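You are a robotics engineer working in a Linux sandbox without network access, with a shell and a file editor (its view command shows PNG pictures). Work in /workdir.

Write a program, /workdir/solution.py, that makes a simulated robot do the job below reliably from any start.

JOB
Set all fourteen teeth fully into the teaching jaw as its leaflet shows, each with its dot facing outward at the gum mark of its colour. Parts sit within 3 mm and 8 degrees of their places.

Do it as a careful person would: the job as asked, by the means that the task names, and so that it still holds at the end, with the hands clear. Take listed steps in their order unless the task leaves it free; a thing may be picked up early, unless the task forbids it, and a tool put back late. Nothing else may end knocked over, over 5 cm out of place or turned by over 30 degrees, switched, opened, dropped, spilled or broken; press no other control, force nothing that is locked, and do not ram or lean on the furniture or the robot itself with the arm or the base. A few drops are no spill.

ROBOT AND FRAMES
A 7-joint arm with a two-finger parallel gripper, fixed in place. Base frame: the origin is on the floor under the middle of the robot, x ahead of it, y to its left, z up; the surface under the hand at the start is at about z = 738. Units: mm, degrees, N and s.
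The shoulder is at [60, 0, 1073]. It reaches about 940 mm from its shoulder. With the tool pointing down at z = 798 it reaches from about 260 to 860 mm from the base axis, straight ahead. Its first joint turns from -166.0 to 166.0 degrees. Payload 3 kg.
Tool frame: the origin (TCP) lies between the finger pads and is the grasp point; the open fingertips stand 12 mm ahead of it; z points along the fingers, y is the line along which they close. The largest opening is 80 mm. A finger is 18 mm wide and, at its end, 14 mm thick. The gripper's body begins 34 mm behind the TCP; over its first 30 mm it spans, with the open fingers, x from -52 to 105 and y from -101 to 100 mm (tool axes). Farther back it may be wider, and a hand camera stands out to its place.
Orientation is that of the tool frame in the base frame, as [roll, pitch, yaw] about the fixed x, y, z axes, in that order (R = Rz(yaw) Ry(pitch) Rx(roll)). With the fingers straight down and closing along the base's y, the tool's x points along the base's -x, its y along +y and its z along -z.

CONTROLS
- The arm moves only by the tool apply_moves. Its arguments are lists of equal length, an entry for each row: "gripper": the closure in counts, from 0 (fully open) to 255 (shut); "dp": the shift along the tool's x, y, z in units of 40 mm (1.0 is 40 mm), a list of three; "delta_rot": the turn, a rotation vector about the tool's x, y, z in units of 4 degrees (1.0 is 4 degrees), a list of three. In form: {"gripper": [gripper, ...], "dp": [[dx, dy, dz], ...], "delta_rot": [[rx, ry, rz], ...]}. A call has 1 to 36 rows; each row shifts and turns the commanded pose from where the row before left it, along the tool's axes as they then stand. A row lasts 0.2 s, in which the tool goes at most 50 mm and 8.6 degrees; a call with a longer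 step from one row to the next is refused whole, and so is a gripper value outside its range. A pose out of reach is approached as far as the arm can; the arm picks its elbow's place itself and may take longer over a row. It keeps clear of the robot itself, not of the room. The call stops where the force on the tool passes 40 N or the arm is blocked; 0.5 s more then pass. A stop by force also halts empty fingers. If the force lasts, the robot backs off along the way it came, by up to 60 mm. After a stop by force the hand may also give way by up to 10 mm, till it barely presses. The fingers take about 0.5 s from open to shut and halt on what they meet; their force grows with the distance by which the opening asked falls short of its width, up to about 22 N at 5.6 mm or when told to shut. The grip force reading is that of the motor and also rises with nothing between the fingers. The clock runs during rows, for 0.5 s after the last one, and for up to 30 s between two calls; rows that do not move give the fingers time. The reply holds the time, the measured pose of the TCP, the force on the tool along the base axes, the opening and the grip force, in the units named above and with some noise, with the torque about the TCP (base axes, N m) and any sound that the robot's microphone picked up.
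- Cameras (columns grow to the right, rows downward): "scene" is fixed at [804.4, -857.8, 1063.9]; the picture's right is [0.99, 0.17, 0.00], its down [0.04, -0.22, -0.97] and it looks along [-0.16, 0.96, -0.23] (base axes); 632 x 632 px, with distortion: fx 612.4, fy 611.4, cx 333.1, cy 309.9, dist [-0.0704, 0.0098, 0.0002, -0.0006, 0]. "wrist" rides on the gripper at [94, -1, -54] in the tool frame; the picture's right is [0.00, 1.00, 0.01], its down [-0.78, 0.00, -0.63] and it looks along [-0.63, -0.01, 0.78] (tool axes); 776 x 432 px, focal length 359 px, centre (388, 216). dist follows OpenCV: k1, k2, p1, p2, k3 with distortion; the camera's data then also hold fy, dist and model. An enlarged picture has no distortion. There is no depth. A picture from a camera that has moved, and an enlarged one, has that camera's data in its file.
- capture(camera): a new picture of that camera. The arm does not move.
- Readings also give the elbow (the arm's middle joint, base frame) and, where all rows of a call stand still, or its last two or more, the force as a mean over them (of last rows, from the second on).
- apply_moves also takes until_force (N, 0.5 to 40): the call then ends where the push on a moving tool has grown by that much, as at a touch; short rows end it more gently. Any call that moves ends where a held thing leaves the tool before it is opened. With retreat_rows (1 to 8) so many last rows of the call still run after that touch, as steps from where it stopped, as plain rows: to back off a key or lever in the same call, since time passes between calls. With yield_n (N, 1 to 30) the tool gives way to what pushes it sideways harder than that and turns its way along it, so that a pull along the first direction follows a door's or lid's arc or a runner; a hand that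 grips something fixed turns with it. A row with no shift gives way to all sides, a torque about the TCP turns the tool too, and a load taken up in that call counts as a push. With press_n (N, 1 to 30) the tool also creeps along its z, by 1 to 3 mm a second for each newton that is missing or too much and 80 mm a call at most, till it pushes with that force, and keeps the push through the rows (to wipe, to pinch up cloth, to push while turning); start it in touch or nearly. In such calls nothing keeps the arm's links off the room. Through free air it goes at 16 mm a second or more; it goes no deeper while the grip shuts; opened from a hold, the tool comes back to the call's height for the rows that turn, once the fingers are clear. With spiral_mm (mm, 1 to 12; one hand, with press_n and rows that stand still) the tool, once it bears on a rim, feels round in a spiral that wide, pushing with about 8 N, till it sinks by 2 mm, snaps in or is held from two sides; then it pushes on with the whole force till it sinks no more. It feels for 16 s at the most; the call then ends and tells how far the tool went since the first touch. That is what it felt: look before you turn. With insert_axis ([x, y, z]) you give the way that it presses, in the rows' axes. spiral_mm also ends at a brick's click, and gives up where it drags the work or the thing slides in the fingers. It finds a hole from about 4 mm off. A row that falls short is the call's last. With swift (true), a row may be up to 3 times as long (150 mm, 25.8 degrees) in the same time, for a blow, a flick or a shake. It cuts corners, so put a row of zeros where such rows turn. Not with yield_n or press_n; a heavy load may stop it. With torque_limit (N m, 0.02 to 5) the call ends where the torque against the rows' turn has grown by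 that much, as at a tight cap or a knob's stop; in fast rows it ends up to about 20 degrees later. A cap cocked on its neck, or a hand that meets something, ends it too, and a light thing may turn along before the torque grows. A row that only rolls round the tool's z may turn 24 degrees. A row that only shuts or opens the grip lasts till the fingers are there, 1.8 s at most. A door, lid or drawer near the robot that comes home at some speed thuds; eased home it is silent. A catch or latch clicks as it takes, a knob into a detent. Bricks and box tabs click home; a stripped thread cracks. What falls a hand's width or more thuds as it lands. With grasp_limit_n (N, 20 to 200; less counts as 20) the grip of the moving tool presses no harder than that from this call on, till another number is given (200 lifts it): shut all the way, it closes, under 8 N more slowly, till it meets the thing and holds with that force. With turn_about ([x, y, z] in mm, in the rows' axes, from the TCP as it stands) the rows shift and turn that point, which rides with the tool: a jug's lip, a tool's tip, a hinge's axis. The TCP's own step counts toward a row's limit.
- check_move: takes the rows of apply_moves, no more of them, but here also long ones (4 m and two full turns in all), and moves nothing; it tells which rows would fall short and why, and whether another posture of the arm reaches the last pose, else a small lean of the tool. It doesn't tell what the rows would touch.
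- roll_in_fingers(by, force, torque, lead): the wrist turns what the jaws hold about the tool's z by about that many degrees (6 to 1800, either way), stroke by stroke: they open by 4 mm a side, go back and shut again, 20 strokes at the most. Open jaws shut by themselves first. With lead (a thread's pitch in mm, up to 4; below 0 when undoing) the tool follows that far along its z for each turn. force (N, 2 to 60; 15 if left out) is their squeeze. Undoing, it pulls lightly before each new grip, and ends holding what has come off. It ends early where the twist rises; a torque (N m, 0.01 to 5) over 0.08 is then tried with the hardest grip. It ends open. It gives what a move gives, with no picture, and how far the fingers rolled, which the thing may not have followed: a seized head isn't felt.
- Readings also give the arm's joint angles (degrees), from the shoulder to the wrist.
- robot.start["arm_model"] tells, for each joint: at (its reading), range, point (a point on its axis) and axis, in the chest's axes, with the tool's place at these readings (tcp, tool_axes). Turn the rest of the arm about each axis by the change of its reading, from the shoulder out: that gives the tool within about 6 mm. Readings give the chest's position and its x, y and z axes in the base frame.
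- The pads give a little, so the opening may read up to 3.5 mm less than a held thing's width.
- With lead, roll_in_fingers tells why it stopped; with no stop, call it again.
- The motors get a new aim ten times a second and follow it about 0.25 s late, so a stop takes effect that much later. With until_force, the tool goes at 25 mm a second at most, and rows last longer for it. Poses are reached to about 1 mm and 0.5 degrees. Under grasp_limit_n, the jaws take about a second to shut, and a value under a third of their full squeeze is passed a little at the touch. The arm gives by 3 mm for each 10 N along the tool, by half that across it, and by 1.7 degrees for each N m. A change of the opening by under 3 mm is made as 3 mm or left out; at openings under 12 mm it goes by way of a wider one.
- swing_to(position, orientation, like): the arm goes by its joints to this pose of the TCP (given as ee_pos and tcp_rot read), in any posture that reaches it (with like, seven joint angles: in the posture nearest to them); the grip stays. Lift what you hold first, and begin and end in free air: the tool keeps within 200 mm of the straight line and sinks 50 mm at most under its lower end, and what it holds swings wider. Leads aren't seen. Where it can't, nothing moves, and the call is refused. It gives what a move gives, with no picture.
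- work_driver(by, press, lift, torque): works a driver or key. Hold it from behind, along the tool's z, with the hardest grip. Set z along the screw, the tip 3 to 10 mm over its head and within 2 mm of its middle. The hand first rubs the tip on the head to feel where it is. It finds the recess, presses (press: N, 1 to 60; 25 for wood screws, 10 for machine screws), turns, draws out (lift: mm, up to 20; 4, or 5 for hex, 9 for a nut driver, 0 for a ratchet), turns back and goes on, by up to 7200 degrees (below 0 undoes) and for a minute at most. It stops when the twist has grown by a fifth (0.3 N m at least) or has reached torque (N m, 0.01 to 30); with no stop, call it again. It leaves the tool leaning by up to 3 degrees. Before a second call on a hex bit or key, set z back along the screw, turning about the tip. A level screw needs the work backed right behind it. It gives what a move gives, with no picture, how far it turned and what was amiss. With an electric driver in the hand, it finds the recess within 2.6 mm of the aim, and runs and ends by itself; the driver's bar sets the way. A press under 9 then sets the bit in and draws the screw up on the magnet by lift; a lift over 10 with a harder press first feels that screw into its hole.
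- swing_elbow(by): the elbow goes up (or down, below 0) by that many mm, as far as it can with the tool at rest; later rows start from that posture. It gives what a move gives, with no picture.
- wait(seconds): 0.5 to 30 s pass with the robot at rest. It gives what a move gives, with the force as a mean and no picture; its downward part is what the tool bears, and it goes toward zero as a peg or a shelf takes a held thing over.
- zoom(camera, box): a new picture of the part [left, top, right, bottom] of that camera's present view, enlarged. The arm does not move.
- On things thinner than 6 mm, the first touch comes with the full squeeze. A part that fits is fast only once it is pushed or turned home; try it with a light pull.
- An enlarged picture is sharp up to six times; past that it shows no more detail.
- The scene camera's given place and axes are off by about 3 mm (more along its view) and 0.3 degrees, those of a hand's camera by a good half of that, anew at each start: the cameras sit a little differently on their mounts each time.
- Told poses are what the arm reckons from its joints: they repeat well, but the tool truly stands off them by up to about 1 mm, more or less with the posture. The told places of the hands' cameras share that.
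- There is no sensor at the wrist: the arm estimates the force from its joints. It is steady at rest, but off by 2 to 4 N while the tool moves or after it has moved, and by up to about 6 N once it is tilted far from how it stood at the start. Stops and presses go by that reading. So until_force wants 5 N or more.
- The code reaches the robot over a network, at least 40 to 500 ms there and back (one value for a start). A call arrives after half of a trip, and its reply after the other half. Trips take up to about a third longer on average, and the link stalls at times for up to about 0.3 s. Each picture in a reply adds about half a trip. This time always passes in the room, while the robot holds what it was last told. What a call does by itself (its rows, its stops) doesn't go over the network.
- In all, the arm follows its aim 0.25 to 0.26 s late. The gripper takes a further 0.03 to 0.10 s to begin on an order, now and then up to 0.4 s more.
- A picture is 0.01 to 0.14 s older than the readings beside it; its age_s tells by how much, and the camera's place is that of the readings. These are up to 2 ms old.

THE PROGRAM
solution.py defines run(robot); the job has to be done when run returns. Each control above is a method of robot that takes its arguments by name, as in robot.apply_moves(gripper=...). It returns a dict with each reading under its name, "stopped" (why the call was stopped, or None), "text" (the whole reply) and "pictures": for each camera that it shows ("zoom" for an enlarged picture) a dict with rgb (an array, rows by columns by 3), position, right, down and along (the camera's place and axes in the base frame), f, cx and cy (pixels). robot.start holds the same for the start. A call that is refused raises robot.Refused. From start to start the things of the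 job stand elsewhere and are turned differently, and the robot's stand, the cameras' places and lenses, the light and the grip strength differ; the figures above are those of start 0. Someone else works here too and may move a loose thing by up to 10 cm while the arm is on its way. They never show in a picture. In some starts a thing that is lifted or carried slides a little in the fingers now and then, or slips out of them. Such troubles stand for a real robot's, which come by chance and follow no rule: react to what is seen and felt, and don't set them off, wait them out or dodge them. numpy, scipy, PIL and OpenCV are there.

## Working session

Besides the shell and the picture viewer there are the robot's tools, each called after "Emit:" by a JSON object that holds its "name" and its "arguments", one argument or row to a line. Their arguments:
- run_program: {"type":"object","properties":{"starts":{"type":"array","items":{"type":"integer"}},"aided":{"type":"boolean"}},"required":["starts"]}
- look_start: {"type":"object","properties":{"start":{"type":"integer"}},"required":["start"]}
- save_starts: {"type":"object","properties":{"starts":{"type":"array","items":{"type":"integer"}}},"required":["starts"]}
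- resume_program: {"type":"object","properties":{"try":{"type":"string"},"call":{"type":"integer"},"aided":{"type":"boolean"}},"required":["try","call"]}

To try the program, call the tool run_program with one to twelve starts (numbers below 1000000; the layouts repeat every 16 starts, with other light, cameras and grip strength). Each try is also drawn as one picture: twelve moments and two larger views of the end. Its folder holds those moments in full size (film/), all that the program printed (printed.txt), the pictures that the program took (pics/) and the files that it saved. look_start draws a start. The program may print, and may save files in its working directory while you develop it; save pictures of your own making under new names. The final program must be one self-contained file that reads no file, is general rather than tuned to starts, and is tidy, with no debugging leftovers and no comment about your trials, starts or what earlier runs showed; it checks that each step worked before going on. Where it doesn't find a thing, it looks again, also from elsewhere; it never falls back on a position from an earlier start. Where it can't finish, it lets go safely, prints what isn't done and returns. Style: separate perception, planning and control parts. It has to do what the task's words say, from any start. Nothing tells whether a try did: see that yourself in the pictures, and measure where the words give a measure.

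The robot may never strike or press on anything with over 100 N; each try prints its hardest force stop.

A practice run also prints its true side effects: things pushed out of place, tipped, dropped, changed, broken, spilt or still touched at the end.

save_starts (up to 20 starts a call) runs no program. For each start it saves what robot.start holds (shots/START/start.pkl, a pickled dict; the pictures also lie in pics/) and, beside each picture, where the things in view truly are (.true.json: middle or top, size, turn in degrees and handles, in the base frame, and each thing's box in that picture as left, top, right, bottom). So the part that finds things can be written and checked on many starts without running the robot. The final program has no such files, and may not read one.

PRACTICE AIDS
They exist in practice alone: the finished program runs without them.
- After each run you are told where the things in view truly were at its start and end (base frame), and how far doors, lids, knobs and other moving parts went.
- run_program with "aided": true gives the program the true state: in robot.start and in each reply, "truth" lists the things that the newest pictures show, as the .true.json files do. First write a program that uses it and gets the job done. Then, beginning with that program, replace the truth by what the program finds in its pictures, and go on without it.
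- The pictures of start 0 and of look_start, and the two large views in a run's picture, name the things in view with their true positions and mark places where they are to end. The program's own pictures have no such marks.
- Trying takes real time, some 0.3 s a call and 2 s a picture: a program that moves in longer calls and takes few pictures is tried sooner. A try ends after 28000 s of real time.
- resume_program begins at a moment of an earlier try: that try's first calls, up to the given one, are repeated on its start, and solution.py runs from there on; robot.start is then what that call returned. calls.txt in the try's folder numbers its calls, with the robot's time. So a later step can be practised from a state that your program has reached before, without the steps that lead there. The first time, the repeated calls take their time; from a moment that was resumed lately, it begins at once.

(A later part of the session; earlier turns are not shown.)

```bash
cd /workdir
cat src/p9*.py
```

```text
# =============================================================================================
# Control: the arm and its camera
# =============================================================================================


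class Setback(Exception):
    """A step did not work out."""


# A fit that breaks down on a picture counts like any other step that did not work out.
SETBACKS = (Setback, ValueError, IndexError, cv2.error)


class Arm:
    def __init__(self, robot):
        self.robot, self.reading, self.closure = robot, robot.start, 0
        self.linkage = Linkage(robot.start)
        self.lens = View(robot.start["pictures"]["wrist"])
        self.camera = Camera(inverse(self.pose) @ self.lens.pose, self.lens.size / 2 / self.lens.f)
        self.correction, self.gains = np.eye(4), np.ones(3)

    @property
    def pose(self):
        axes = Rotation.from_euler("xyz", self.reading["tcp_rot"], degrees=True).as_matrix()
        return make_pose(self.reading["ee_pos"], axes)

    @property
    def joints(self):
        return np.array(self.reading["joint angles"])

    @property
    def gap(self):
        return self.reading["finger_gap"]

    @property
    def shut(self):
        return self.gap < 4

    def _call(self, control, **arguments):
        try:
            return control(**arguments)
        except self.robot.Refused as refusal:
            raise Setback(f"the robot refused: {refusal}") from refusal

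    def _rows(self, poses):
        steps = [inverse(a) @ b for a, b in zip([self.pose] + poses, poses)]
        return dict(gripper=[self.closure] * len(steps), dp=[(step[:3, 3] / 40).tolist() for step in steps],
                    delta_rot=[(turn_vector(step[:3, :3]) / 4).tolist() for step in steps])

    def follow(self, poses, **options):
        """Moves through poses and lets the arm settle; False if it was stopped."""
        poses = poses + poses[-1:] * 2
        while poses:
            poses = self.linkage.paced(self.joints, [self.pose] + poses) or in_rows([self.pose] + poses)
            self.reading = self._call(self.robot.apply_moves, **self._rows(poses[:36]), **options)
            if self.reading["stopped"]:
                return False
            poses = poses[36:]
        return True

    def slide(self, goal, step=20.0, **options):
        return self.follow(even_steps(self.pose, goal, step, 4), **options)

    def press(self, force, poses, **options):
        """Pushes straight down while it moves through some poses."""
        self.reading = self._call(self.robot.apply_moves, **self._rows(poses), press_n=force,
                                  insert_axis=(-self.pose[2, :3]).tolist(), **options)

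    def aim_gap(self, gap):
        """Sets the opening that the fingers take in the next move."""
        self.closure = int(np.clip(round(255 * (1 - gap / 80)), 0, 255))

    def set_gap(self, gap):
        self.aim_gap(gap)
        self.follow([self.pose] * 2)

    def back_off(self, way):
        """Goes back a few steps along a way on which the arm was stopped."""
        misses = [length(apply(pose - self.pose, HAND_POINTS)).max() for pose in way]
        self.follow(way[:max(np.argmin(misses), 1)][:-5:-1])

    def reaches(self, poses, room, slack=2.0):
        """Whether the joints can follow a way, and the arm keeps clear of the room and of itself on it."""
        if self.linkage.paced(self.joints, [self.pose] + poses, slack, room) is None:
            return False
        chosen = np.unique(np.linspace(0, len(poses) - 1, 24).round().astype(int))
        try:
            verdict = self.robot.check_move(**self._rows([poses[index] for index in chosen]))
        except self.robot.Refused:
            return False
        return "row" not in str(verdict.get("would fall short"))

    def straighten(self):
        """Takes out the elbow's sideways drift, which builds up as the hand turns to and fro."""
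        place = dict(position=self.reading["ee_pos"], orientation=self.reading["tcp_rot"])
        for joints in self.linkage.straightening(self.joints) if abs(self.joints[2]) > 20 else ():
            try:
                self.reading = self.robot.swing_to(**place, like=joints.tolist())
            except self.robot.Refused:
                return
            if self.reading["stopped"]:
                raise Setback(f"the arm {self.reading['stopped']}")

    def view_of(self, picture, tool, gap):
        return View(picture, self.correction, self.gains, tool, gap)

    def look(self, point=None, half=None):
        """A picture from the hand camera: all that it sees, or enlarged to half mm around a point."""
        middle = extent = self.lens.size / 2
        if half:
            x, y, z = apply(inverse(self.pose @ self.camera.mount @ self.correction), point)
            extent = extent * np.clip(half * self.lens.f / z / extent[1], 1 / 6, 1)
            middle = np.clip(middle + self.lens.f * np.array([x, y]) / z, extent, self.lens.size - extent)
        box = np.clip([middle - extent, middle + extent], 0, self.lens.size).ravel().tolist()
        picture = self._call(self.robot.zoom, camera="wrist", box=box)["pictures"]["zoom"]
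        return self.view_of(picture, self.pose, self.gap)


# =============================================================================================
# Control: looking around
# =============================================================================================

TOLD_SURFACE = 738.0
CLEAR_HEIGHT = 305.0


class Scout:
    """Moves the hand about, and keeps what is known of the table, the jaw and the teeth."""

    def __init__(self, arm):
        self.arm = arm
        self.jaw = self.table = self.shapes = None
        self.teeth = []
        self.held = self.grasp = None
        self.surveys = 0

    def room(self, without=None):
        return Room(self.table, self.jaw, [tooth for tooth in self.teeth if tooth not in (without, self.held)])

    def seated(self, kind=None):
        return [tooth for tooth in self.teeth if tooth.side and kind in (None, tooth.kind)]

    def loose(self, kind=None):
        return [tooth for tooth in self.teeth if not tooth.side and kind in (None, tooth.kind)]

    def missing(self):
        """The names of the teeth that the jaw still lacks."""
        return [kind.name for kind in KINDS for _ in range(2 - len(self.seated(kind)))]

    @property
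    def front(self):
        return bearing(-self.table.frame[:3, 1])

    def way_to(self, goal):
        """A free way to a tool pose that the arm can follow, or None."""
        gap, load = (self.grasp.width, apply(self.grasp.held, self.held.shape.points)) if self.held else (80, None)
        room = self.room()
        way = route(room, self.arm.pose, goal, gap, load)
        return way if way and self.arm.reaches(way, room) else None

    def travel(self, way):
        if way is None:
            raise Setback("there is no free way")
        if not self.held:
            self.arm.aim_gap(80)
        start = self.arm.pose
        arrived = self.arm.follow(way)
        if self.held and self.arm.shut:
            raise self.lose(self.held, "has slipped out of the fingers")
        if not arrived:
            setback = Setback(f"the arm {self.arm.reading['stopped']}")
            self.arm.back_off([start] + way)
            raise setback

    def _look_from_above(self, point, heading, surface):
        """A view from a height that clears the stands, wherever they are."""
        radius = np.clip(length(point[:2]), 380, 740)
        goal = make_pose(radius * towards(bearing(point)) + UP * (surface + CLEAR_HEIGHT), down(heading))
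        risen = shifted(self.arm.pose, UP * max(goal[2, 3] - self.arm.pose[2, 3], 0))
        self.travel([risen] + between(risen, goal))
        self.arm.straighten()
        return self.arm.look()

    def look_from(self, tools, point=None, half=None):
        """A view from the first of some tool poses that the arm can get to, or None."""
        for way in filter(None, map(self.way_to, itertools.islice(tools, 25))):
            self.travel(way)
            self.arm.straighten()
            return self.arm.look(point, half)
        return None

    def look_over(self, point, heading, half=None):
        return self.look_from(viewpoints(self.room(), self.arm.camera, self.arm.pose, point, heading, 290), point, half)

    def look_at(self, tooth, heading):
        tools = viewpoints(self.room(without=tooth), self.arm.camera, self.arm.pose, tooth.middle, heading, 210)
        return self.look_from(tools, tooth.middle, 44)

    def _first_sight(self):
        """Looks where the scene camera shows something pink, then all around, till it sees the jaw."""
        level, start = TOLD_SURFACE + GUM_HEIGHT, self.arm.robot.start
        around = [620 * towards(angle) for angle in (30, 55, 5, -20, -45)]
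        for place in pink_places(View(start["pictures"]["scene"]), level)[:2] + around:
            view = self._look_from_above(place - 130 * towards(bearing(place)), bearing(place) + 180, TOLD_SURFACE)
            jaw = detect_jaw(view, level)
            if jaw is not None:
                return view, jaw
        raise Setback("the teaching jaw is nowhere to be seen")

    def _calibrate(self, views):
        """Fits the jaw and the camera's mount to some views, and returns these corrected."""
        sightings = []
        for view in views:
            jaw, seen = track_jaw(view, self.jaw, 22, view.fingers, 6, stretch=True)
            if jaw is not None:
                sightings.append(track_jaw(view, jaw, 2, view.fingers, 6, stretch=True)[1] or seen)
        if len(sightings) < 2:
            raise Setback("the jaw is not where it was first seen")
        jaw, correction, misfit = calibrate(sightings, self.jaw)
        if misfit > 1.0:
            raise Setback("the views of the jaw disagree")
        self.jaw, self.arm.correction = jaw, correction
        return [self.arm.view_of(view.picture, view.tool, view.gap) for view in views]

    def explore(self):
        """Finds the jaw, maps the table from above, and calibrates the camera on closer views of the jaw."""
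        first, self.jaw = self._first_sight()
        self.arm.gains = white_gains([first, self.arm.look(self.jaw.place(PLATE_MIDDLE), 20)], self.jaw)
        views = [self.arm.view_of(first.picture, first.tool, first.gap)]
        frame = table_frame(views, surfaces(views, self.jaw), self.jaw)
        front = bearing(-frame[:3, 1])
        views += [self._look_from_above(apply(frame, (x, -110, 0)), front, self.jaw.table)
                  for x in (170, 380, -170, -380)]
        views = self._calibrate(views)
        self.table = Table(views, self.jaw)
        close = [self.look_from(jaw_viewpoints(self.room(), self.arm.camera, front + swing, pitch))
                 for swing, pitch in ((-90, -20), (-90, 30), (0, 0), (90, 30), (90, -20))]
        self.table = Table(self._calibrate(views + [view for view in close if view])[:len(views)], self.jaw)
        self.shapes = {kind: ToothShape(kind, self.jaw.scale) for kind in KINDS}

    def _update_teeth(self, views, least=0.0):
        """Adds the loose teeth that some views show. Of two fits in one place, the clearer or newer one counts."""
        fits = [(presence(fit), shape, fit.pose) for kind, shape in self.shapes.items() if len(self.seated(kind)) < 2
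                for fit in find_teeth(shape, views, self.table, self.jaw, self.teeth)]
        fits.sort(key=lambda fit: -fit[0])
        found = [Tooth(shape, pose, doubtful=merit < 0.12) for merit, shape, pose in fits if merit > least]
        teeth = self.seated()
        for tooth in found + self.loose():
            if len(self.seated(tooth.kind)) < 2 and all(length(tooth.middle - other.middle) > 14 for other in teeth):
                teeth.append(tooth)
        self.teeth = teeth

    def lose(self, tooth, how):
        """Forgets a tooth that is not where it was believed to be."""
        self.teeth.remove(tooth)
        self.held = None
        return Setback(f"a {tooth.kind.name} {how}")

    def survey(self):
        """Looks along the whole table both ways, each time from somewhat other places."""
        along, offset = bearing(self.table.frame[:3, 0]), (0, 50, -50)[self.surveys % 3]
        swing, least = ((25, 0), (5, -0.04), (50, -0.08), (-15, -0.12))[self.surveys % 4]
        self.surveys += 1
        points = [self.table.middle_line(x + offset) + UP * 20 for x in range(-400, 561, 160)]
        points = [point for point in points if length(point[:2]) < 950]
        stations = [(point, along + 180 + swing) for point in points]
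        stations += [(point, along - swing) for point in points[::-1]]
        self._update_teeth(list(filter(None, itertools.starmap(self.look_over, stations))), least)

    def take_stock(self):
        self.survey()
        if any(len(self.loose(kind)) < 2 for kind in KINDS):
            self.survey()

    def survey_around(self, point):
        point = np.r_[point[:2], self.table.z + 20]
        views = [self.look_over(point, self.front + swing) for swing in (-80, -25, 30, 85)]
        self._update_teeth([view for view in views if view])

    def things_around(self, tooth):
        return gum_pieces(self.jaw) + [other.points for other in self.teeth if other is not tooth]

    def _next_heading(self, tooth, views):
        """Where to look from next: toward the dot, from a new side, and without turning far."""
        facing = bearing(-tooth.pose[:3, 1]) if tilt_of(tooth.pose) < 20 else bearing(-tooth.pose[:3, 2])
        taken = [bearing(view.eye - tooth.middle) for view in views]

        def cost(heading):
            turning = abs(twist_of(make_pose(tooth.middle, down(heading))) - twist_of(self.arm.pose))
            sameness = sum(max(70 - abs(wrap(heading - other)), 0) for other in taken)
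            return abs(wrap(heading - facing)) + turning / 4 + 5 * sameness

        return min(range(0, 360, 10), key=cost)

    def inspect(self, tooth):
        """Looks at a tooth from several sides till its pose is certain, and returns the views.

        Near a stand it has to show more clearly, since the leaflet's print can pass for a tooth."""
        views, merit = [], 0.0
        for _ in range(5):
            views += filter(None, [self.look_at(tooth, self._next_heading(tooth, views))])
            if len(views) > 1:
                reach = 27 if tooth.doubtful else 15
                fits = locate_among(tooth.shape, tooth.middle, reach, views, self.things_around(tooth), self.jaw)
                merit = presence(fits[0]) if fits else -1
                if merit < -0.12:
                    break
                tooth.pose = fits[0].pose
                if merit > 0.18 and (lead_of(fits) > 0.1 or not is_upright(tooth.pose)):
                    break
        least = 0.2 * ramp(self.table.stand_distance(tooth.middle), 35, 10) - 0.04
        if merit < least or any(length(tooth.middle - other.middle) < 9 for other in self.seated()):
            raise self.lose(tooth, "is not where it was")
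        return views

    def socket_fit(self, tooth, view):
        """The fit of a tooth in its socket, or None if the view doesn't show it there."""
        others = [other for other in self.seated() if other is not tooth]
        fit = view and fit_seated(tooth.shape, tooth.pose, view, others)
        return fit if fit and presence(fit) > -0.05 else None

    def jaw_in(self, view):
        """The jaw as one view places it, or None if it shows no marks about where they were."""
        seen = find_marks(view, self.jaw, 4, covered(view, [tooth.points for tooth in self.teeth]))
        offsets = view.on_level(seen.pixels, self.jaw.pose[2, 3]) - self.jaw.place(MARKS[seen.marks])
        if not len(offsets) or np.median(length(offsets)) > 2.5:
            return None
        return Jaw(shifted(self.jaw.pose, np.median(offsets, 0)), self.jaw.scale)

    def find_jaw_again(self):
        """Looks for the jaw around its last place, and takes the seated teeth along with it."""
        level = self.jaw.pose[2, 3]
        for swing in (0, -50, 50, -100, 100):
            view = self.look_over(self.jaw.pose[:3, 3], self.front + swing)
            jaw = view and (track_jaw(view, self.jaw, 8, view.fingers, 6)[0] or detect_jaw(view, level, self.jaw.scale))
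            if jaw:
                self.jaw = jaw
                for tooth in self.seated():
                    tooth.pose = jaw.seat(tooth.kind, tooth.side)
                return
        raise Setback("the jaw is not to be seen")


# =============================================================================================
# Control: the job
# =============================================================================================

OVER_SEAT, OVER_TABLE = 54.0, 18.0

# What one step of the leaflet may take: moves of a tooth, and searches or dead ends.
MOST_MOVES, MOST_DEAD_ENDS = 30, 5


class Fitter:
    """Takes the teeth to their sockets."""

    def __init__(self, arm, scout):
        self.arm, self.scout = arm, scout
        self.trouble_spot, self.failures = None, []

    def _failure(self, grasp, what):
        self.failures.append(fingertips(grasp.tool, grasp.opening))
        return Setback(what)

    def _approach(self, tooth, tool, places):
        """A way to above a tool pose at a tooth; None if there is none, or the fingertips failed at these places."""
        if any(length(failed[::way] - places).max() < 9 for failed in self.failures for way in (1, -1)):
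            return None
        rise = max(tooth.points[:, 2].max() + 27 - tool[2, 3], 25)
        return self.scout.way_to(hover_over(self.scout.room(), tool, rise))

    def _plan(self, tooth, avoid):
        """The first plan that the arm can follow from end to end, or None."""
        room = self.scout.room(without=tooth)
        for grasp, places in Planner(room, tooth, avoid).options(tooth.pose):
            approach = self._approach(tooth, grasp.tool, fingertips(grasp.tool, grasp.opening))
            for goal, side in places if approach else ():
                release = goal @ inverse(grasp.held)
                over = shifted(release, UP * (OVER_SEAT * room.jaw.scale if side else OVER_TABLE))
                carry = route(room, grasp.tool, over, grasp.width, apply(grasp.held, tooth.shape.points))
                if carry and self.arm.reaches(approach + [grasp.tool] + carry + [release], room, slack=0.5):
                    return Plan(approach, grasp, goal, side)
        return None

    def _pick(self, tooth, plan, views):
        """Grips a tooth, after a last look at it."""
        arm, scout, grasp = self.arm, self.scout, plan.grasp
        scout.travel(plan.approach)
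        views = views + [arm.look(tooth.middle, 36)]
        hidden = [covered(view, scout.things_around(tooth), tooth.middle) for view in views]
        if not still_there(tooth.shape, tooth.pose, views[-1], hidden[-1]):
            raise scout.lose(tooth, "has been moved")
        pose = settle(tooth.shape, tooth.pose, views, hidden, (2, 1.2, 0.7))
        tool = shifted(grasp.tool, apply(pose, tooth.shape.middle) - tooth.middle)
        arm.set_gap(grasp.opening)
        if not arm.slide(tool, until_force=12):
            depth = tooth.points[:, 2].max() - apply(arm.pose, UP * 12)[2]
            if arm.pose[2, 3] > tool[2, 3] + 3 and (is_upright(plan.goal) or depth < 5):
                raise self._failure(grasp, f"the fingers met something beside a {tooth.kind.name}")
        held = inverse(arm.pose) @ tool @ grasp.held
        held[1, 3] = grasp.held[1, 3]
        arm.set_gap(0)
        if arm.shut or abs(arm.gap + PAD_GIVE - grasp.width) > (5 if is_upright(plan.goal) else 9):
            raise self._failure(grasp, f"the fingers did not close on the {tooth.kind.name}")
        scout.held, scout.grasp = tooth, Grasp(arm.pose, held, arm.gap + PAD_GIVE, grasp.opening)

    def _carry(self, goal, trust):
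        """Brings the held tooth to a pose and sees how it sits; returns the tool's pose in the tooth's frame."""
        arm, scout, tooth = self.arm, self.scout, self.scout.held
        scout.travel(scout.way_to(goal @ inverse(scout.grasp.held)))
        guess = arm.pose @ scout.grasp.held
        view = arm.look(apply(guess, UP * tooth.shape.root_length), 30)
        tooth.pose = fit_held(tooth.shape, guess, view, scout.room().teeth, trust)
        scout.grasp = scout.grasp._replace(tool=arm.pose, held=inverse(arm.pose) @ tooth.pose)
        return inverse(scout.grasp.held)

    def _let_go(self, opening):
        self.arm.set_gap(opening)
        self.scout.held = None
        self.arm.slide(hover_over(self.scout.room(), self.arm.pose, 48))

    def _set_down(self, goal):
        tooth, grip = self.scout.held, self._carry(shifted(goal, UP * OVER_TABLE), trust=0.4)
        if self.arm.slide(shifted(goal, UP * 8) @ grip, until_force=10):
            self.arm.slide(shifted(goal, -UP * 1.5) @ grip, 1.5, until_force=8)
        self._let_go(self.scout.grasp.opening)
        tooth.pose = goal

    def _push_home(self, side, trust):
        """One try at putting the held tooth into its socket; False if it is still out of it and in the fingers."""
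        arm, scout, kind = self.arm, self.scout, self.scout.held.kind
        over, depth = UP * OVER_SEAT * scout.jaw.scale, SOCKET_DEPTH * scout.jaw.scale
        grip = self._carry(shifted(scout.jaw.seat(kind, side), over), trust)
        jaw = scout.jaw_in(arm.look())
        if jaw is None:
            scout.find_jaw_again()
            jaw, grip = scout.jaw, self._carry(shifted(scout.jaw.seat(kind, side), over), trust)
        home = jaw.seat(kind, side) @ grip
        arm.slide(shifted(home, 0.94 * over))
        if arm.slide(shifted(home, UP * (depth + 4)), until_force=10):
            arm.slide(shifted(home, -UP * 1.5), 2.0, until_force=12)
            if 1.0 < arm.pose[2, 3] - home[2, 3] < depth - 2:
                arm.press(15, [arm.pose] * 10, yield_n=3)
        rise = arm.pose[2, 3] - home[2, 3]
        if rise < depth / 2 or arm.shut:
            return True
        arm.slide(shifted(arm.pose, over - UP * rise), 8)
        return False

    def _press_down(self, tooth, rise):
        """Pushes a tooth that stands proud home with the shut fingers."""
        top = tooth.pose[:3, 3] + UP * (tooth.shape.height + rise + 45)
        tools = [make_pose(top, down(bearing(way * tooth.pose[:3, 0]))) for way in (1, -1)]
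        self.scout.travel(next(filter(None, map(self.scout.way_to, tools)), None))
        self.arm.set_gap(0)
        self.arm.slide(shifted(self.arm.pose, -UP * (35 + rise)), 2.0, until_force=12)
        self._let_go(0)

    def confirm(self, tooth, view=None):
        """Makes sure that a tooth sits fully in its socket."""
        for swing in (0, 50, -50, 0):
            fit = self.scout.socket_fit(tooth, view or self.scout.look_at(tooth, bearing(-tooth.pose[:3, 1]) + swing))
            if is_home(tooth, fit):
                return
            if fit:
                self._press_down(tooth, fit.pose[2, 3] - tooth.pose[2, 3])
            view = None
        raise self.scout.lose(tooth, "is not home in its socket")

    def _insert(self, side):
        scout, tooth = self.scout, self.scout.held
        if not any(self._push_home(side, trust) for trust in (1, 0, 0)):
            raise Setback(f"the {tooth.kind.name} does not go in")
        self._let_go(scout.grasp.width + RELEASE)
        tooth.pose, tooth.side = scout.jaw.seat(tooth.kind, side), side
        self.confirm(tooth, self.arm.look(apply(tooth.pose, UP * 30 * scout.jaw.scale), 34))

    def _advance(self, tooth, avoid=None):
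        """Takes a tooth one step on: into its socket, or to a place from where it can go there."""
        views = self.scout.inspect(tooth)
        plan = self._plan(tooth, avoid)
        if plan is None:
            return False
        self._pick(tooth, plan, views)
        if plan.side:
            self._insert(plan.side)
        else:
            self._set_down(plan.goal)
        return True

    def _drag(self, tooth):
        """Draws a lying tooth into the open with the shut fingers; False if there is no way to."""
        arm, scout = self.arm, self.scout
        drags = Planner(scout.room(without=tooth), tooth).drags(tooth.pose) if tilt_of(tooth.pose) > 60 else ()
        for tool, shift in itertools.islice(drags, 100):
            ends = fingertips(tool, 0) + np.outer((0, 1), shift)
            approach = self._approach(tooth, tool, ends)
            if approach and arm.reaches(approach + [tool, shifted(tool, shift)], scout.room()):
                self.failures.append(ends)
                scout.travel(approach)
                arm.set_gap(0)
                missed = (arm.slide(shifted(tool, UP * 4), until_force=8)
                          and arm.slide(shifted(tool, -UP * 7), 1.5, until_force=6))
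                if not missed:
                    arm.press(7, [arm.pose] * 4 + even_steps(arm.pose, shifted(arm.pose, shift), 1.5, 1))
                    tooth.pose = shifted(tooth.pose, shift)
                self._let_go(0)
                return True
        return False

    def _make_room(self, tooth):
        """Moves a neighbour away from a tooth that can't be got at; False if there is none to move."""
        others = sorted(self.scout.loose(), key=lambda other: length(other.middle - tooth.middle))[1:]
        return any(self._advance(other, tooth.middle) for other in others if length(other.middle - tooth.middle) < 140)

    def free_hand(self):
        """Sets down what the hand holds, and lifts the hand clear."""
        arm, scout = self.arm, self.scout
        if scout.held:
            planner = Planner(scout.room(), scout.held)
            for upright in (True, False):
                for goal in itertools.islice(planner.set_downs(scout.grasp, upright), 20):
                    if scout.way_to(shifted(goal, UP * OVER_TABLE) @ inverse(scout.grasp.held)):
                        self._set_down(goal)
                        return
            arm.slide(shifted(arm.pose, UP * (scout.table.z + 15 - arm.pose[2, 3])), 4, until_force=8)
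        if scout.held or arm.pose[2, 3] < scout.table.z + 90:
            self._let_go(arm.gap + RELEASE)

    def _recover(self):
        """After a setback, frees the hand and sees how things stand now."""
        self.free_hand()
        self.scout.find_jaw_again()
        self.scout.survey_around(self.trouble_spot)
        self.trouble_spot = None

    def _note(self, setback, tooth):
        print(f"Setback: {setback}.")
        self.trouble_spot = self.arm.pose[:3, 3] if tooth is None or self.arm.closure else tooth.middle

    def fit_pair(self, kind):
        """Carries out one step of the leaflet. At a dead end it looks the table over and starts afresh."""
        scout, dead_ends = self.scout, []

        def effort(tooth):
            stuck = sum(other is not None and length(other.middle - tooth.middle) < 20 for other in dead_ends)
            distance = length(tooth.middle - self.arm.pose[:3, 3])
            off_gum = scout.jaw.socket_distance(tooth.middle) > 20
            return stuck, tooth.doubtful, off_gum, distance + 10 * tilt_of(tooth.pose)

        for _ in range(MOST_MOVES):
            if len(scout.seated(kind)) == 2 or len(dead_ends) == MOST_DEAD_ENDS:
                return
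            tooth = None
            try:
                if self.trouble_spot is not None:
                    self._recover()
                tooth = min(scout.loose(kind), key=effort, default=None)
                if not (tooth and (self._advance(tooth) or self._drag(tooth) or self._make_room(tooth))):
                    print(f"There is no way to take the {kind.name}." if tooth else f"No {kind.name} is in sight.")
                    dead_ends.append(tooth)
                    self.failures.clear()
                    scout.survey()
            except SETBACKS as setback:
                self._note(setback, tooth)

    def review(self):
        """Looks the jaw over from three sides, and takes a closer look at each tooth that is not clearly home."""
        scout = self.scout
        doubtful, tooth = scout.seated(), None
        try:
            scout.find_jaw_again()
            for swing in (-70, 70, 0):
                view = scout.look_over(scout.jaw.pose[:3, 3], scout.front + swing, 105 * scout.jaw.scale)
                doubtful = [tooth for tooth in doubtful if not is_home(tooth, scout.socket_fit(tooth, view))]
            for tooth in doubtful:
                self.confirm(tooth)
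        except SETBACKS as setback:
            self._note(setback, tooth)


def attempt(step, tries):
    """Whether a step works out within so many tries."""
    for _ in range(tries):
        try:
            step()
            return True
        except SETBACKS as setback:
            print(f"Setback: {setback}.")
    return False


def run(robot):
    arm = Arm(robot)
    scout = Scout(arm)
    fitter = Fitter(arm, scout)
    if attempt(scout.explore, 3):
        attempt(scout.take_stock, 2)
        for _ in range(2):
            if scout.missing():
                for kind in KINDS:
                    fitter.fit_pair(kind)
                attempt(fitter.free_hand, 3)
                fitter.review()
    missing = ", ".join(scout.missing())
    print(f"Not done; not in the jaw: {missing}." if missing else "All fourteen teeth are home.")
```

```bash
cd /workdir && cat src/p8*.py
```

```text
# =============================================================================================
# Planning: grasps, and where to take a tooth
# =============================================================================================

PAD_MIDDLE, PAD_GIVE = 3.0, 1.2
RELEASE = 6.0
EASY = 50.0

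# held is the tooth's pose in the tool frame; goal is its pose when let go; side is None short of the jaw.
Grasp = namedtuple("Grasp", "tool held width opening")
Plan = namedtuple("Plan", "approach grasp goal side")

# Ways to hold a tooth, from the soundest to the most makeshift: pitches, rolls, and how far out on the pads it sits.
STYLES = ((range(-50, 51, 5), (0,), (0,)),
          (range(-48, 49, 12), (0, -9, 9, -18, 18), (0, 5)),
          ((0, -8, 8), (0,), (8, 10, 12)))

# The heights at which a tooth may be gripped, each after its cost.
STANDING_GRIPS = ((0, 28), (2, 31), (10, 34))
LYING_GRIPS = ((0, 28), (4, 24), (6, 32), (20, 17), (30, 9))

# Ways to press on a tooth: the pitch, and the x at which the fingertips bear on it.
PRESS_STYLES = ((0, -5), (0, 5), (25, -9), (-25, 9), (40, -9), (52, -9), (62, -9))


def is_upright(pose):
    return tilt_of(pose) < 1


def fingertips(tool, gap):
    return apply(tool, [(0, gap / 2, 12), (0, -gap / 2, 12)])


class Planner:
    """Finds ways to take one tooth: into its socket if the grip allows, else to a better place on the table."""

    def __init__(self, room, tooth, avoid=None):
        self.room, self.shape, self.origin, self.avoid = room, tooth.shape, tooth.middle, avoid
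        self.sides = {1, -1} - {other.side for other in room.teeth if other.kind is tooth.kind}

    def options(self, pose):
        """Yields grasps, the most direct first, each with the places (goal, side) that it can take the tooth to."""
        if self.avoid is None:
            yield from self._into_jaw(pose, EASY)
        yield from self._onto_table(pose, upright=True)
        if self.avoid is None:
            yield from self._into_jaw(pose, np.inf)
        if not is_upright(pose):
            yield from self._onto_table(pose, upright=False)

    def _grips(self, pose, square):
        """(cost, closing heading, contact in the tooth's frame) of the ways to squeeze a tooth with level fingers."""
        first = bearing(pose[:3, 1]) if abs(pose[2, 2]) > 0.98 else bearing(pose[:3, 2]) + 90
        for heading in first + np.arange(0, 360, 15):
            x, y, z = np.abs(towards(heading) @ pose[:3, :3])
            askew, cornered = np.degrees(np.arcsin(min(z, 1))), 45 - abs(bearing((x, y)) - 45)
            if askew > 78 and not square:
                yield 25, heading, self.shape.middle
            elif askew < (12 if square else 31):
                for cost, height in STANDING_GRIPS if pose[2, 2] > 0.8 else LYING_GRIPS:
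                    yield cost + askew + 0.4 * cornered * abs(pose[2, 2]), heading, UP * height * self.shape.scale

    def _grasp(self, pose, heading, pitch, roll, contact, aside, ahead, spare):
        """The grasp for one choice of the free values, or None if the pads would miss."""
        contact, axes = apply(pose, contact), down(heading + 90) @ turn((roll, 0, 0)) @ turn((0, pitch, 0))
        tool = make_pose(contact - axes @ (aside, 0, PAD_MIDDLE + ahead), axes)
        points = apply(inverse(tool) @ pose, self.shape.points)
        opening = min(2 * np.abs(points[np.abs(points[:, 0]) < 22, 1]).max() + spare, 79)
        tool = shifted(tool, UP * max(2 - self.room.tip_room(tool, opening), 0))
        held, contact = inverse(tool) @ pose, apply(inverse(tool), contact)
        if abs(held[1, 2]) < 0.7:
            held = turned(held, least_turn(held[:3, 2], held[:3, 2] * (1, 0, 1)), contact)
        points = apply(held, self.shape.points)
        on_pad = (np.abs(points[:, 0]) < 11) & (np.abs(points[:, 2] - PAD_MIDDLE) < 11)
        if abs(contact[0]) > 7 or contact[2] > PAD_MIDDLE + max(ahead + 1, 7) or points[on_pad, 2].min(initial=12) > 8:
            return None
        if box_distances(points, HAND[:3]).min() < 2:
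            return None
        return Grasp(tool, held, np.ptp(points[on_pad, 1]), opening)

    def _closes_freely(self, grasp):
        """Whether the fingers meet nothing else as they come down and close."""
        stages = (28, grasp.opening), (14, grasp.opening), (0, (grasp.opening + grasp.width) / 2), (0, grasp.width)
        return all(self.room.finger_room(shifted(grasp.tool, UP * rise), gap) > 1 for rise, gap in stages)

    def _grasps(self, pose, grips, pitches, later_cost, limit=np.inf, rolls=(0,), aheads=(0,)):
        """Yields the best grasp for each orientation, by their own cost and by that of what follows."""
        options = [(cost + pitch ** 2 / 60 + abs(roll) + 2 * abs(aside) + 3 * ahead + (14 - spare),
                    (heading, pitch, roll, contact, aside, ahead, spare))
                   for (cost, heading, contact), pitch, roll, aside, ahead, spare
                   in itertools.product(grips, pitches, rolls, (0, -4, 4), aheads, (14, 7))]
        taken = set()

        def extra_cost(choice):
            grasp = None if choice[:3] in taken else self._grasp(pose, *choice)
            cost = np.inf if grasp is None else self.room.cost(grasp.tool, grasp.opening)
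            return cost + later_cost(grasp) if cost < np.inf and self._closes_freely(grasp) else np.inf

        for _, choice in cheapest(options, extra_cost, limit):
            if choice[:3] not in taken:
                taken.add(choice[:3])
                yield self._grasp(pose, *choice)

    def _seating_cost(self, grasp, side):
        seat = self.room.jaw.seat(self.shape.kind, side)
        toward_teeth = grasp.held[0, 0] * side < 0
        across_jaw = apply(inverse(self.room.jaw.pose), self.origin)[0] * side < 0
        cost = self.room.cost(seat @ inverse(grasp.held), grasp.width + RELEASE, snug=True)
        return cost + 4 * toward_teeth + 6 * across_jaw

    def _into_jaw(self, pose, limit):
        """Between its neighbours a tooth can only be held by its outer and inner face."""
        def later_cost(grasp):
            return min((self._seating_cost(grasp, side) for side in self.sides), default=np.inf)

        if is_upright(pose):
            grips = [grip for grip in self._grips(pose, square=True) if abs(towards(grip[1]) @ pose[:3, 1]) > 0.99]
            for grasp in self._grasps(pose, grips, range(-30, 31, 6), later_cost, limit):
                sides = sorted((self._seating_cost(grasp, side), side) for side in self.sides)
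                yield grasp, iter([(self.room.jaw.seat(self.shape.kind, side), side)
                                   for cost, side in sides if cost < np.inf])

    @cached_property
    def _spots(self):
        """(cost, point) of some free places on the table."""
        table = self.room.table
        points = table.grid[::6, ::6].reshape(-1, 3)
        points = points[(self.room.floor(points) == table.z) & (table.edge_distance(points) > 35)]
        clear = cKDTree(self.room.points[:, :2]).query(points[:, :2])[0] - self.shape.radius
        stand, radius = table.stand_distance(points), length(points[:, :2])
        costs = (30 * ramp(clear, 45, 10) + 30 * ramp(table.edge_distance(points), 130, 35) + 20 * ramp(stand, 100, 40)
                 + 20 * ramp(radius, 700, 840) + 20 * ramp(radius, 520, 400)
                 + 0.03 * (length(points - self.origin) + length(points - self.room.jaw.pose[:3, 3])))
        costs[(clear < 10) | (stand < 40) | (radius < 380) | (radius > 840)] = np.inf
        if self.avoid is not None:
            costs[length(points - self.avoid) < 170] = np.inf
        spots = []
        while len(spots) < 10 and costs.min(initial=np.inf) < np.inf:
            spots.append((costs.min(), points[costs.argmin()]))
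            costs[length(points - spots[-1][1]) < 40] = np.inf
        return spots

    def _resting(self, axes, spot):
        """The pose in which a tooth with these axes touches the table at a spot."""
        middle = axes @ self.shape.middle * (1, 1, 0)
        return make_pose(spot - middle - UP * (self.shape.points @ axes[2]).min(), axes)

    def _rest_axes(self, grasp, upright):
        """The axes, up to a turn about the vertical, with which a held tooth can be set on a bare table."""
        axes = grasp.tool[:3, :3] @ grasp.held[:3, :3]
        ways = [axes[:, 2]] if abs(axes[2, 2]) < 0.8 else [grasp.tool[:3, 0], -grasp.tool[:3, 0]]
        lying = [least_turn(axes[:, 2], unit(way * (1, 1, 0)) + 0.08 * UP) @ axes for way in ways if not upright]
        choices = lying or [np.eye(3)]
        tips = np.vstack([corners(*box) for box in finger_boxes(grasp.opening)])
        tools = [self._resting(axes, np.zeros(3)) @ inverse(grasp.held) for axes in choices]
        rooms = [min((apply(tool, HAND_POINTS)[:, 2] - HAND_RADII).min(), 15 * apply(tool, tips)[:, 2].min())
                 for tool in tools]
        return choices[np.argmax(rooms)], max(rooms)

    def set_downs(self, grasp, upright):
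        """Yields poses on the table in which a held tooth can be left, the easiest first, and no two alike."""
        axes, _ = self._rest_axes(grasp, upright)
        options = [(cost, (yaw, self._resting(turn(UP * yaw) @ axes, spot)))
                   for cost, spot in self._spots for yaw in range(0, 360, 20)]
        taken = []

        def extra_cost(choice):
            goal = choice[1]
            tool = goal @ inverse(grasp.held)
            cost = self.room.cost(shifted(tool, UP), grasp.opening) + abs(twist_of(tool) - twist_of(grasp.tool)) / 40
            if upright and cost < np.inf:
                grip = goal[:3, 3] + UP * 31 * self.shape.scale
                cost += min(self.room.cost(make_pose(grip, down(bearing(way * goal[:3, 0]))),
                                           2 * self.shape.radius + 14) for way in (1, -1))
            return cost

        for _, (yaw, goal) in cheapest(options, extra_cost):
            if all(abs(wrap(yaw - other)) > 30 or length(goal[:3, 3] - place) > 100 for other, place in taken):
                taken.append((yaw, goal[:3, 3]))
                yield goal

    def _leads_on(self, goal):
        """Whether a tooth that is left in this pose can be taken a step further."""
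        sequels = self._into_jaw(goal, EASY) if is_upright(goal) else self._onto_table(goal, upright=True)
        return self.avoid is not None or any(next(places, None) for _, places in sequels)

    def _onto_table(self, pose, upright):
        def later_cost(grasp):
            room = self._rest_axes(grasp, upright)[1]
            return np.inf if room < 4 else 30 * ramp(room, 15, 3) ** 2

        grips = list(self._grips(pose, square=upright))
        for pitches, rolls, aheads in STYLES[:1] if upright else STYLES:
            for grasp in itertools.islice(self._grasps(pose, grips, pitches, later_cost, np.inf, rolls, aheads), 16):
                goals = itertools.islice(self.set_downs(grasp, upright), 16)
                yield grasp, ((goal, None) for goal in goals if self._leads_on(goal))

    def _escapes(self, pose):
        """(cost, shift) of the few level moves that do most to bring a lying tooth into the open."""
        room, table, points = self.room, self.room.table, apply(pose, self.shape.points)
        things = cKDTree(room.points[room.points[:, 2] > points[:, 2].min() + 3, :2])

        def openness(shift):
            moved = points + shift
            return min(things.query(moved[:, :2])[0].min(), table.stand_distance(moved).min() / 2,
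                       table.edge_distance(moved).min() / 3)

        escapes = []
        for heading, distance in itertools.product(range(0, 360, 15), (16, 28, 40)):
            course = [openness(towards(heading) * way) for way in range(0, distance + 1, 4)]
            stays_free = min(course) > min(course[0], 4) - 1 and course[2] > min(course[0] + 0.5, 2)
            if stays_free and course[-1] > course[0] + 3:
                escapes.append((2 * max(24 - course[-1], 0) + distance / 4, towards(heading) * distance))
        return sorted(escapes, key=lambda escape: escape[0])[:12]

    def _presses(self, pose):
        """(cost, tool) of the ways to set the shut fingers on a lying tooth. The root, being flat, does not roll."""
        shape = self.shape
        body = apply(pose, np.vstack([shape.collar.points, shape.crown.points]))
        root, crown = shape.root.points * (1, 1, 0) + UP * 7, shape.points * (1, 1, 0) + UP * 29 * shape.scale
        for cost, section in ((0, root), (25, crown)):
            section = apply(pose, section)
            contact = np.r_[section.mean(0)[:2], section[:, 2].max()]
            for heading, (pitch, x), y in itertools.product(range(0, 360, 15), PRESS_STYLES, (0, -9, 9)):
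                axes = down(bearing(pose[:3, 2]) + heading) @ turn((0, pitch, 0))
                tool = make_pose(contact - axes @ (x, y, 12), axes)
                if cost or box_distances(apply(inverse(tool), body), finger_boxes(0)).min() > 1:
                    yield cost + abs(pitch) / 4 + abs(y) / 2, tool

    def drags(self, pose):
        """Yields (tool, shift): where to press on a lying tooth that can't be gripped, and how to draw it clear."""
        presses = itertools.islice(cheapest(self._presses(pose), lambda tool: self.room.cost(tool, 0)), 40)
        options = [(cost + more, (tool, shift))
                   for (cost, tool), (more, shift) in itertools.product(presses, self._escapes(pose))]

        def extra_cost(drag):
            tool, shift = drag
            return max(self.room.cost(shifted(tool, shift * share), 0) for share in (0.5, 1))

        return (drag for _, drag in cheapest(options, extra_cost))
```

```bash
cd /workdir && ls runs/018_start4000 && ls runs/018_start4000/pics | wc -l && uniq -c runs/018_start4000/printed.txt | cut -c1-160 | head -60
```

```text
calls.txt
film
film.png
pics
printed.txt
solution.py
1076
      5 Setback: the fingers met something beside a small incisor.
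      1 Setback: a small incisor is not where it was.
      5 Setback: the fingers met something beside a small incisor.
      1 Setback: a small incisor is not where it was.
     17 Setback: the fingers met something beside a small incisor.
      1 There is no way to take the small incisor.
      2 Setback: the fingers met something beside a small incisor.
      1 There is no way to take the small incisor.
      2 Setback: the fingers met something beside a small incisor.
      1 There is no way to take the small incisor.
      2 Setback: the fingers met something beside a small incisor.
      1 There is no way to take the small incisor.
      2 Setback: the fingers met something beside a small incisor.
      1 There is no way to take the small incisor.
      1 Not done; not in the jaw: small incisor.
```

```bash
cd /workdir && wc -l runs/018_start4000/calls.txt && sed -n 1,12p runs/018_start4000/calls.txt | cut -c1-220 && ls runs/018_start4000/pics | head -12 && cat runs/018_start4000/pics/$(ls runs/018_start4000/pics | grep json | head -3 | tail -1) | head -40
```

```text
2279 runs/018_start4000/calls.txt
1 3.5 s apply_moves
2 3.7 s zoom
3 4.7 s zoom
4 7.5 s apply_moves
5 8.9 s swing_to
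6 10.2 s swing_to
7 10.3 s zoom
8 12.9 s apply_moves
9 13.0 s zoom
10 17.5 s apply_moves
11 17.7 s zoom
12 20.2 s apply_moves
000_scene.json
000_scene.png
000_wrist.json
000_wrist.png
002_zoom.json
002_zoom.png
003_zoom.json
003_zoom.png
008_zoom.json
008_zoom.png
011_zoom.json
011_zoom.png
{"position": [323.5, 81.3, 1096.7], "right": [-0.3405, 0.9402, 0.0034], "down": [0.8061, 0.29, 0.5158], "along": [0.484, 0.1783, -0.8567], "f": 327.8, "cx": 388.0, "cy": 216.0, "age_s": 0.103}
```

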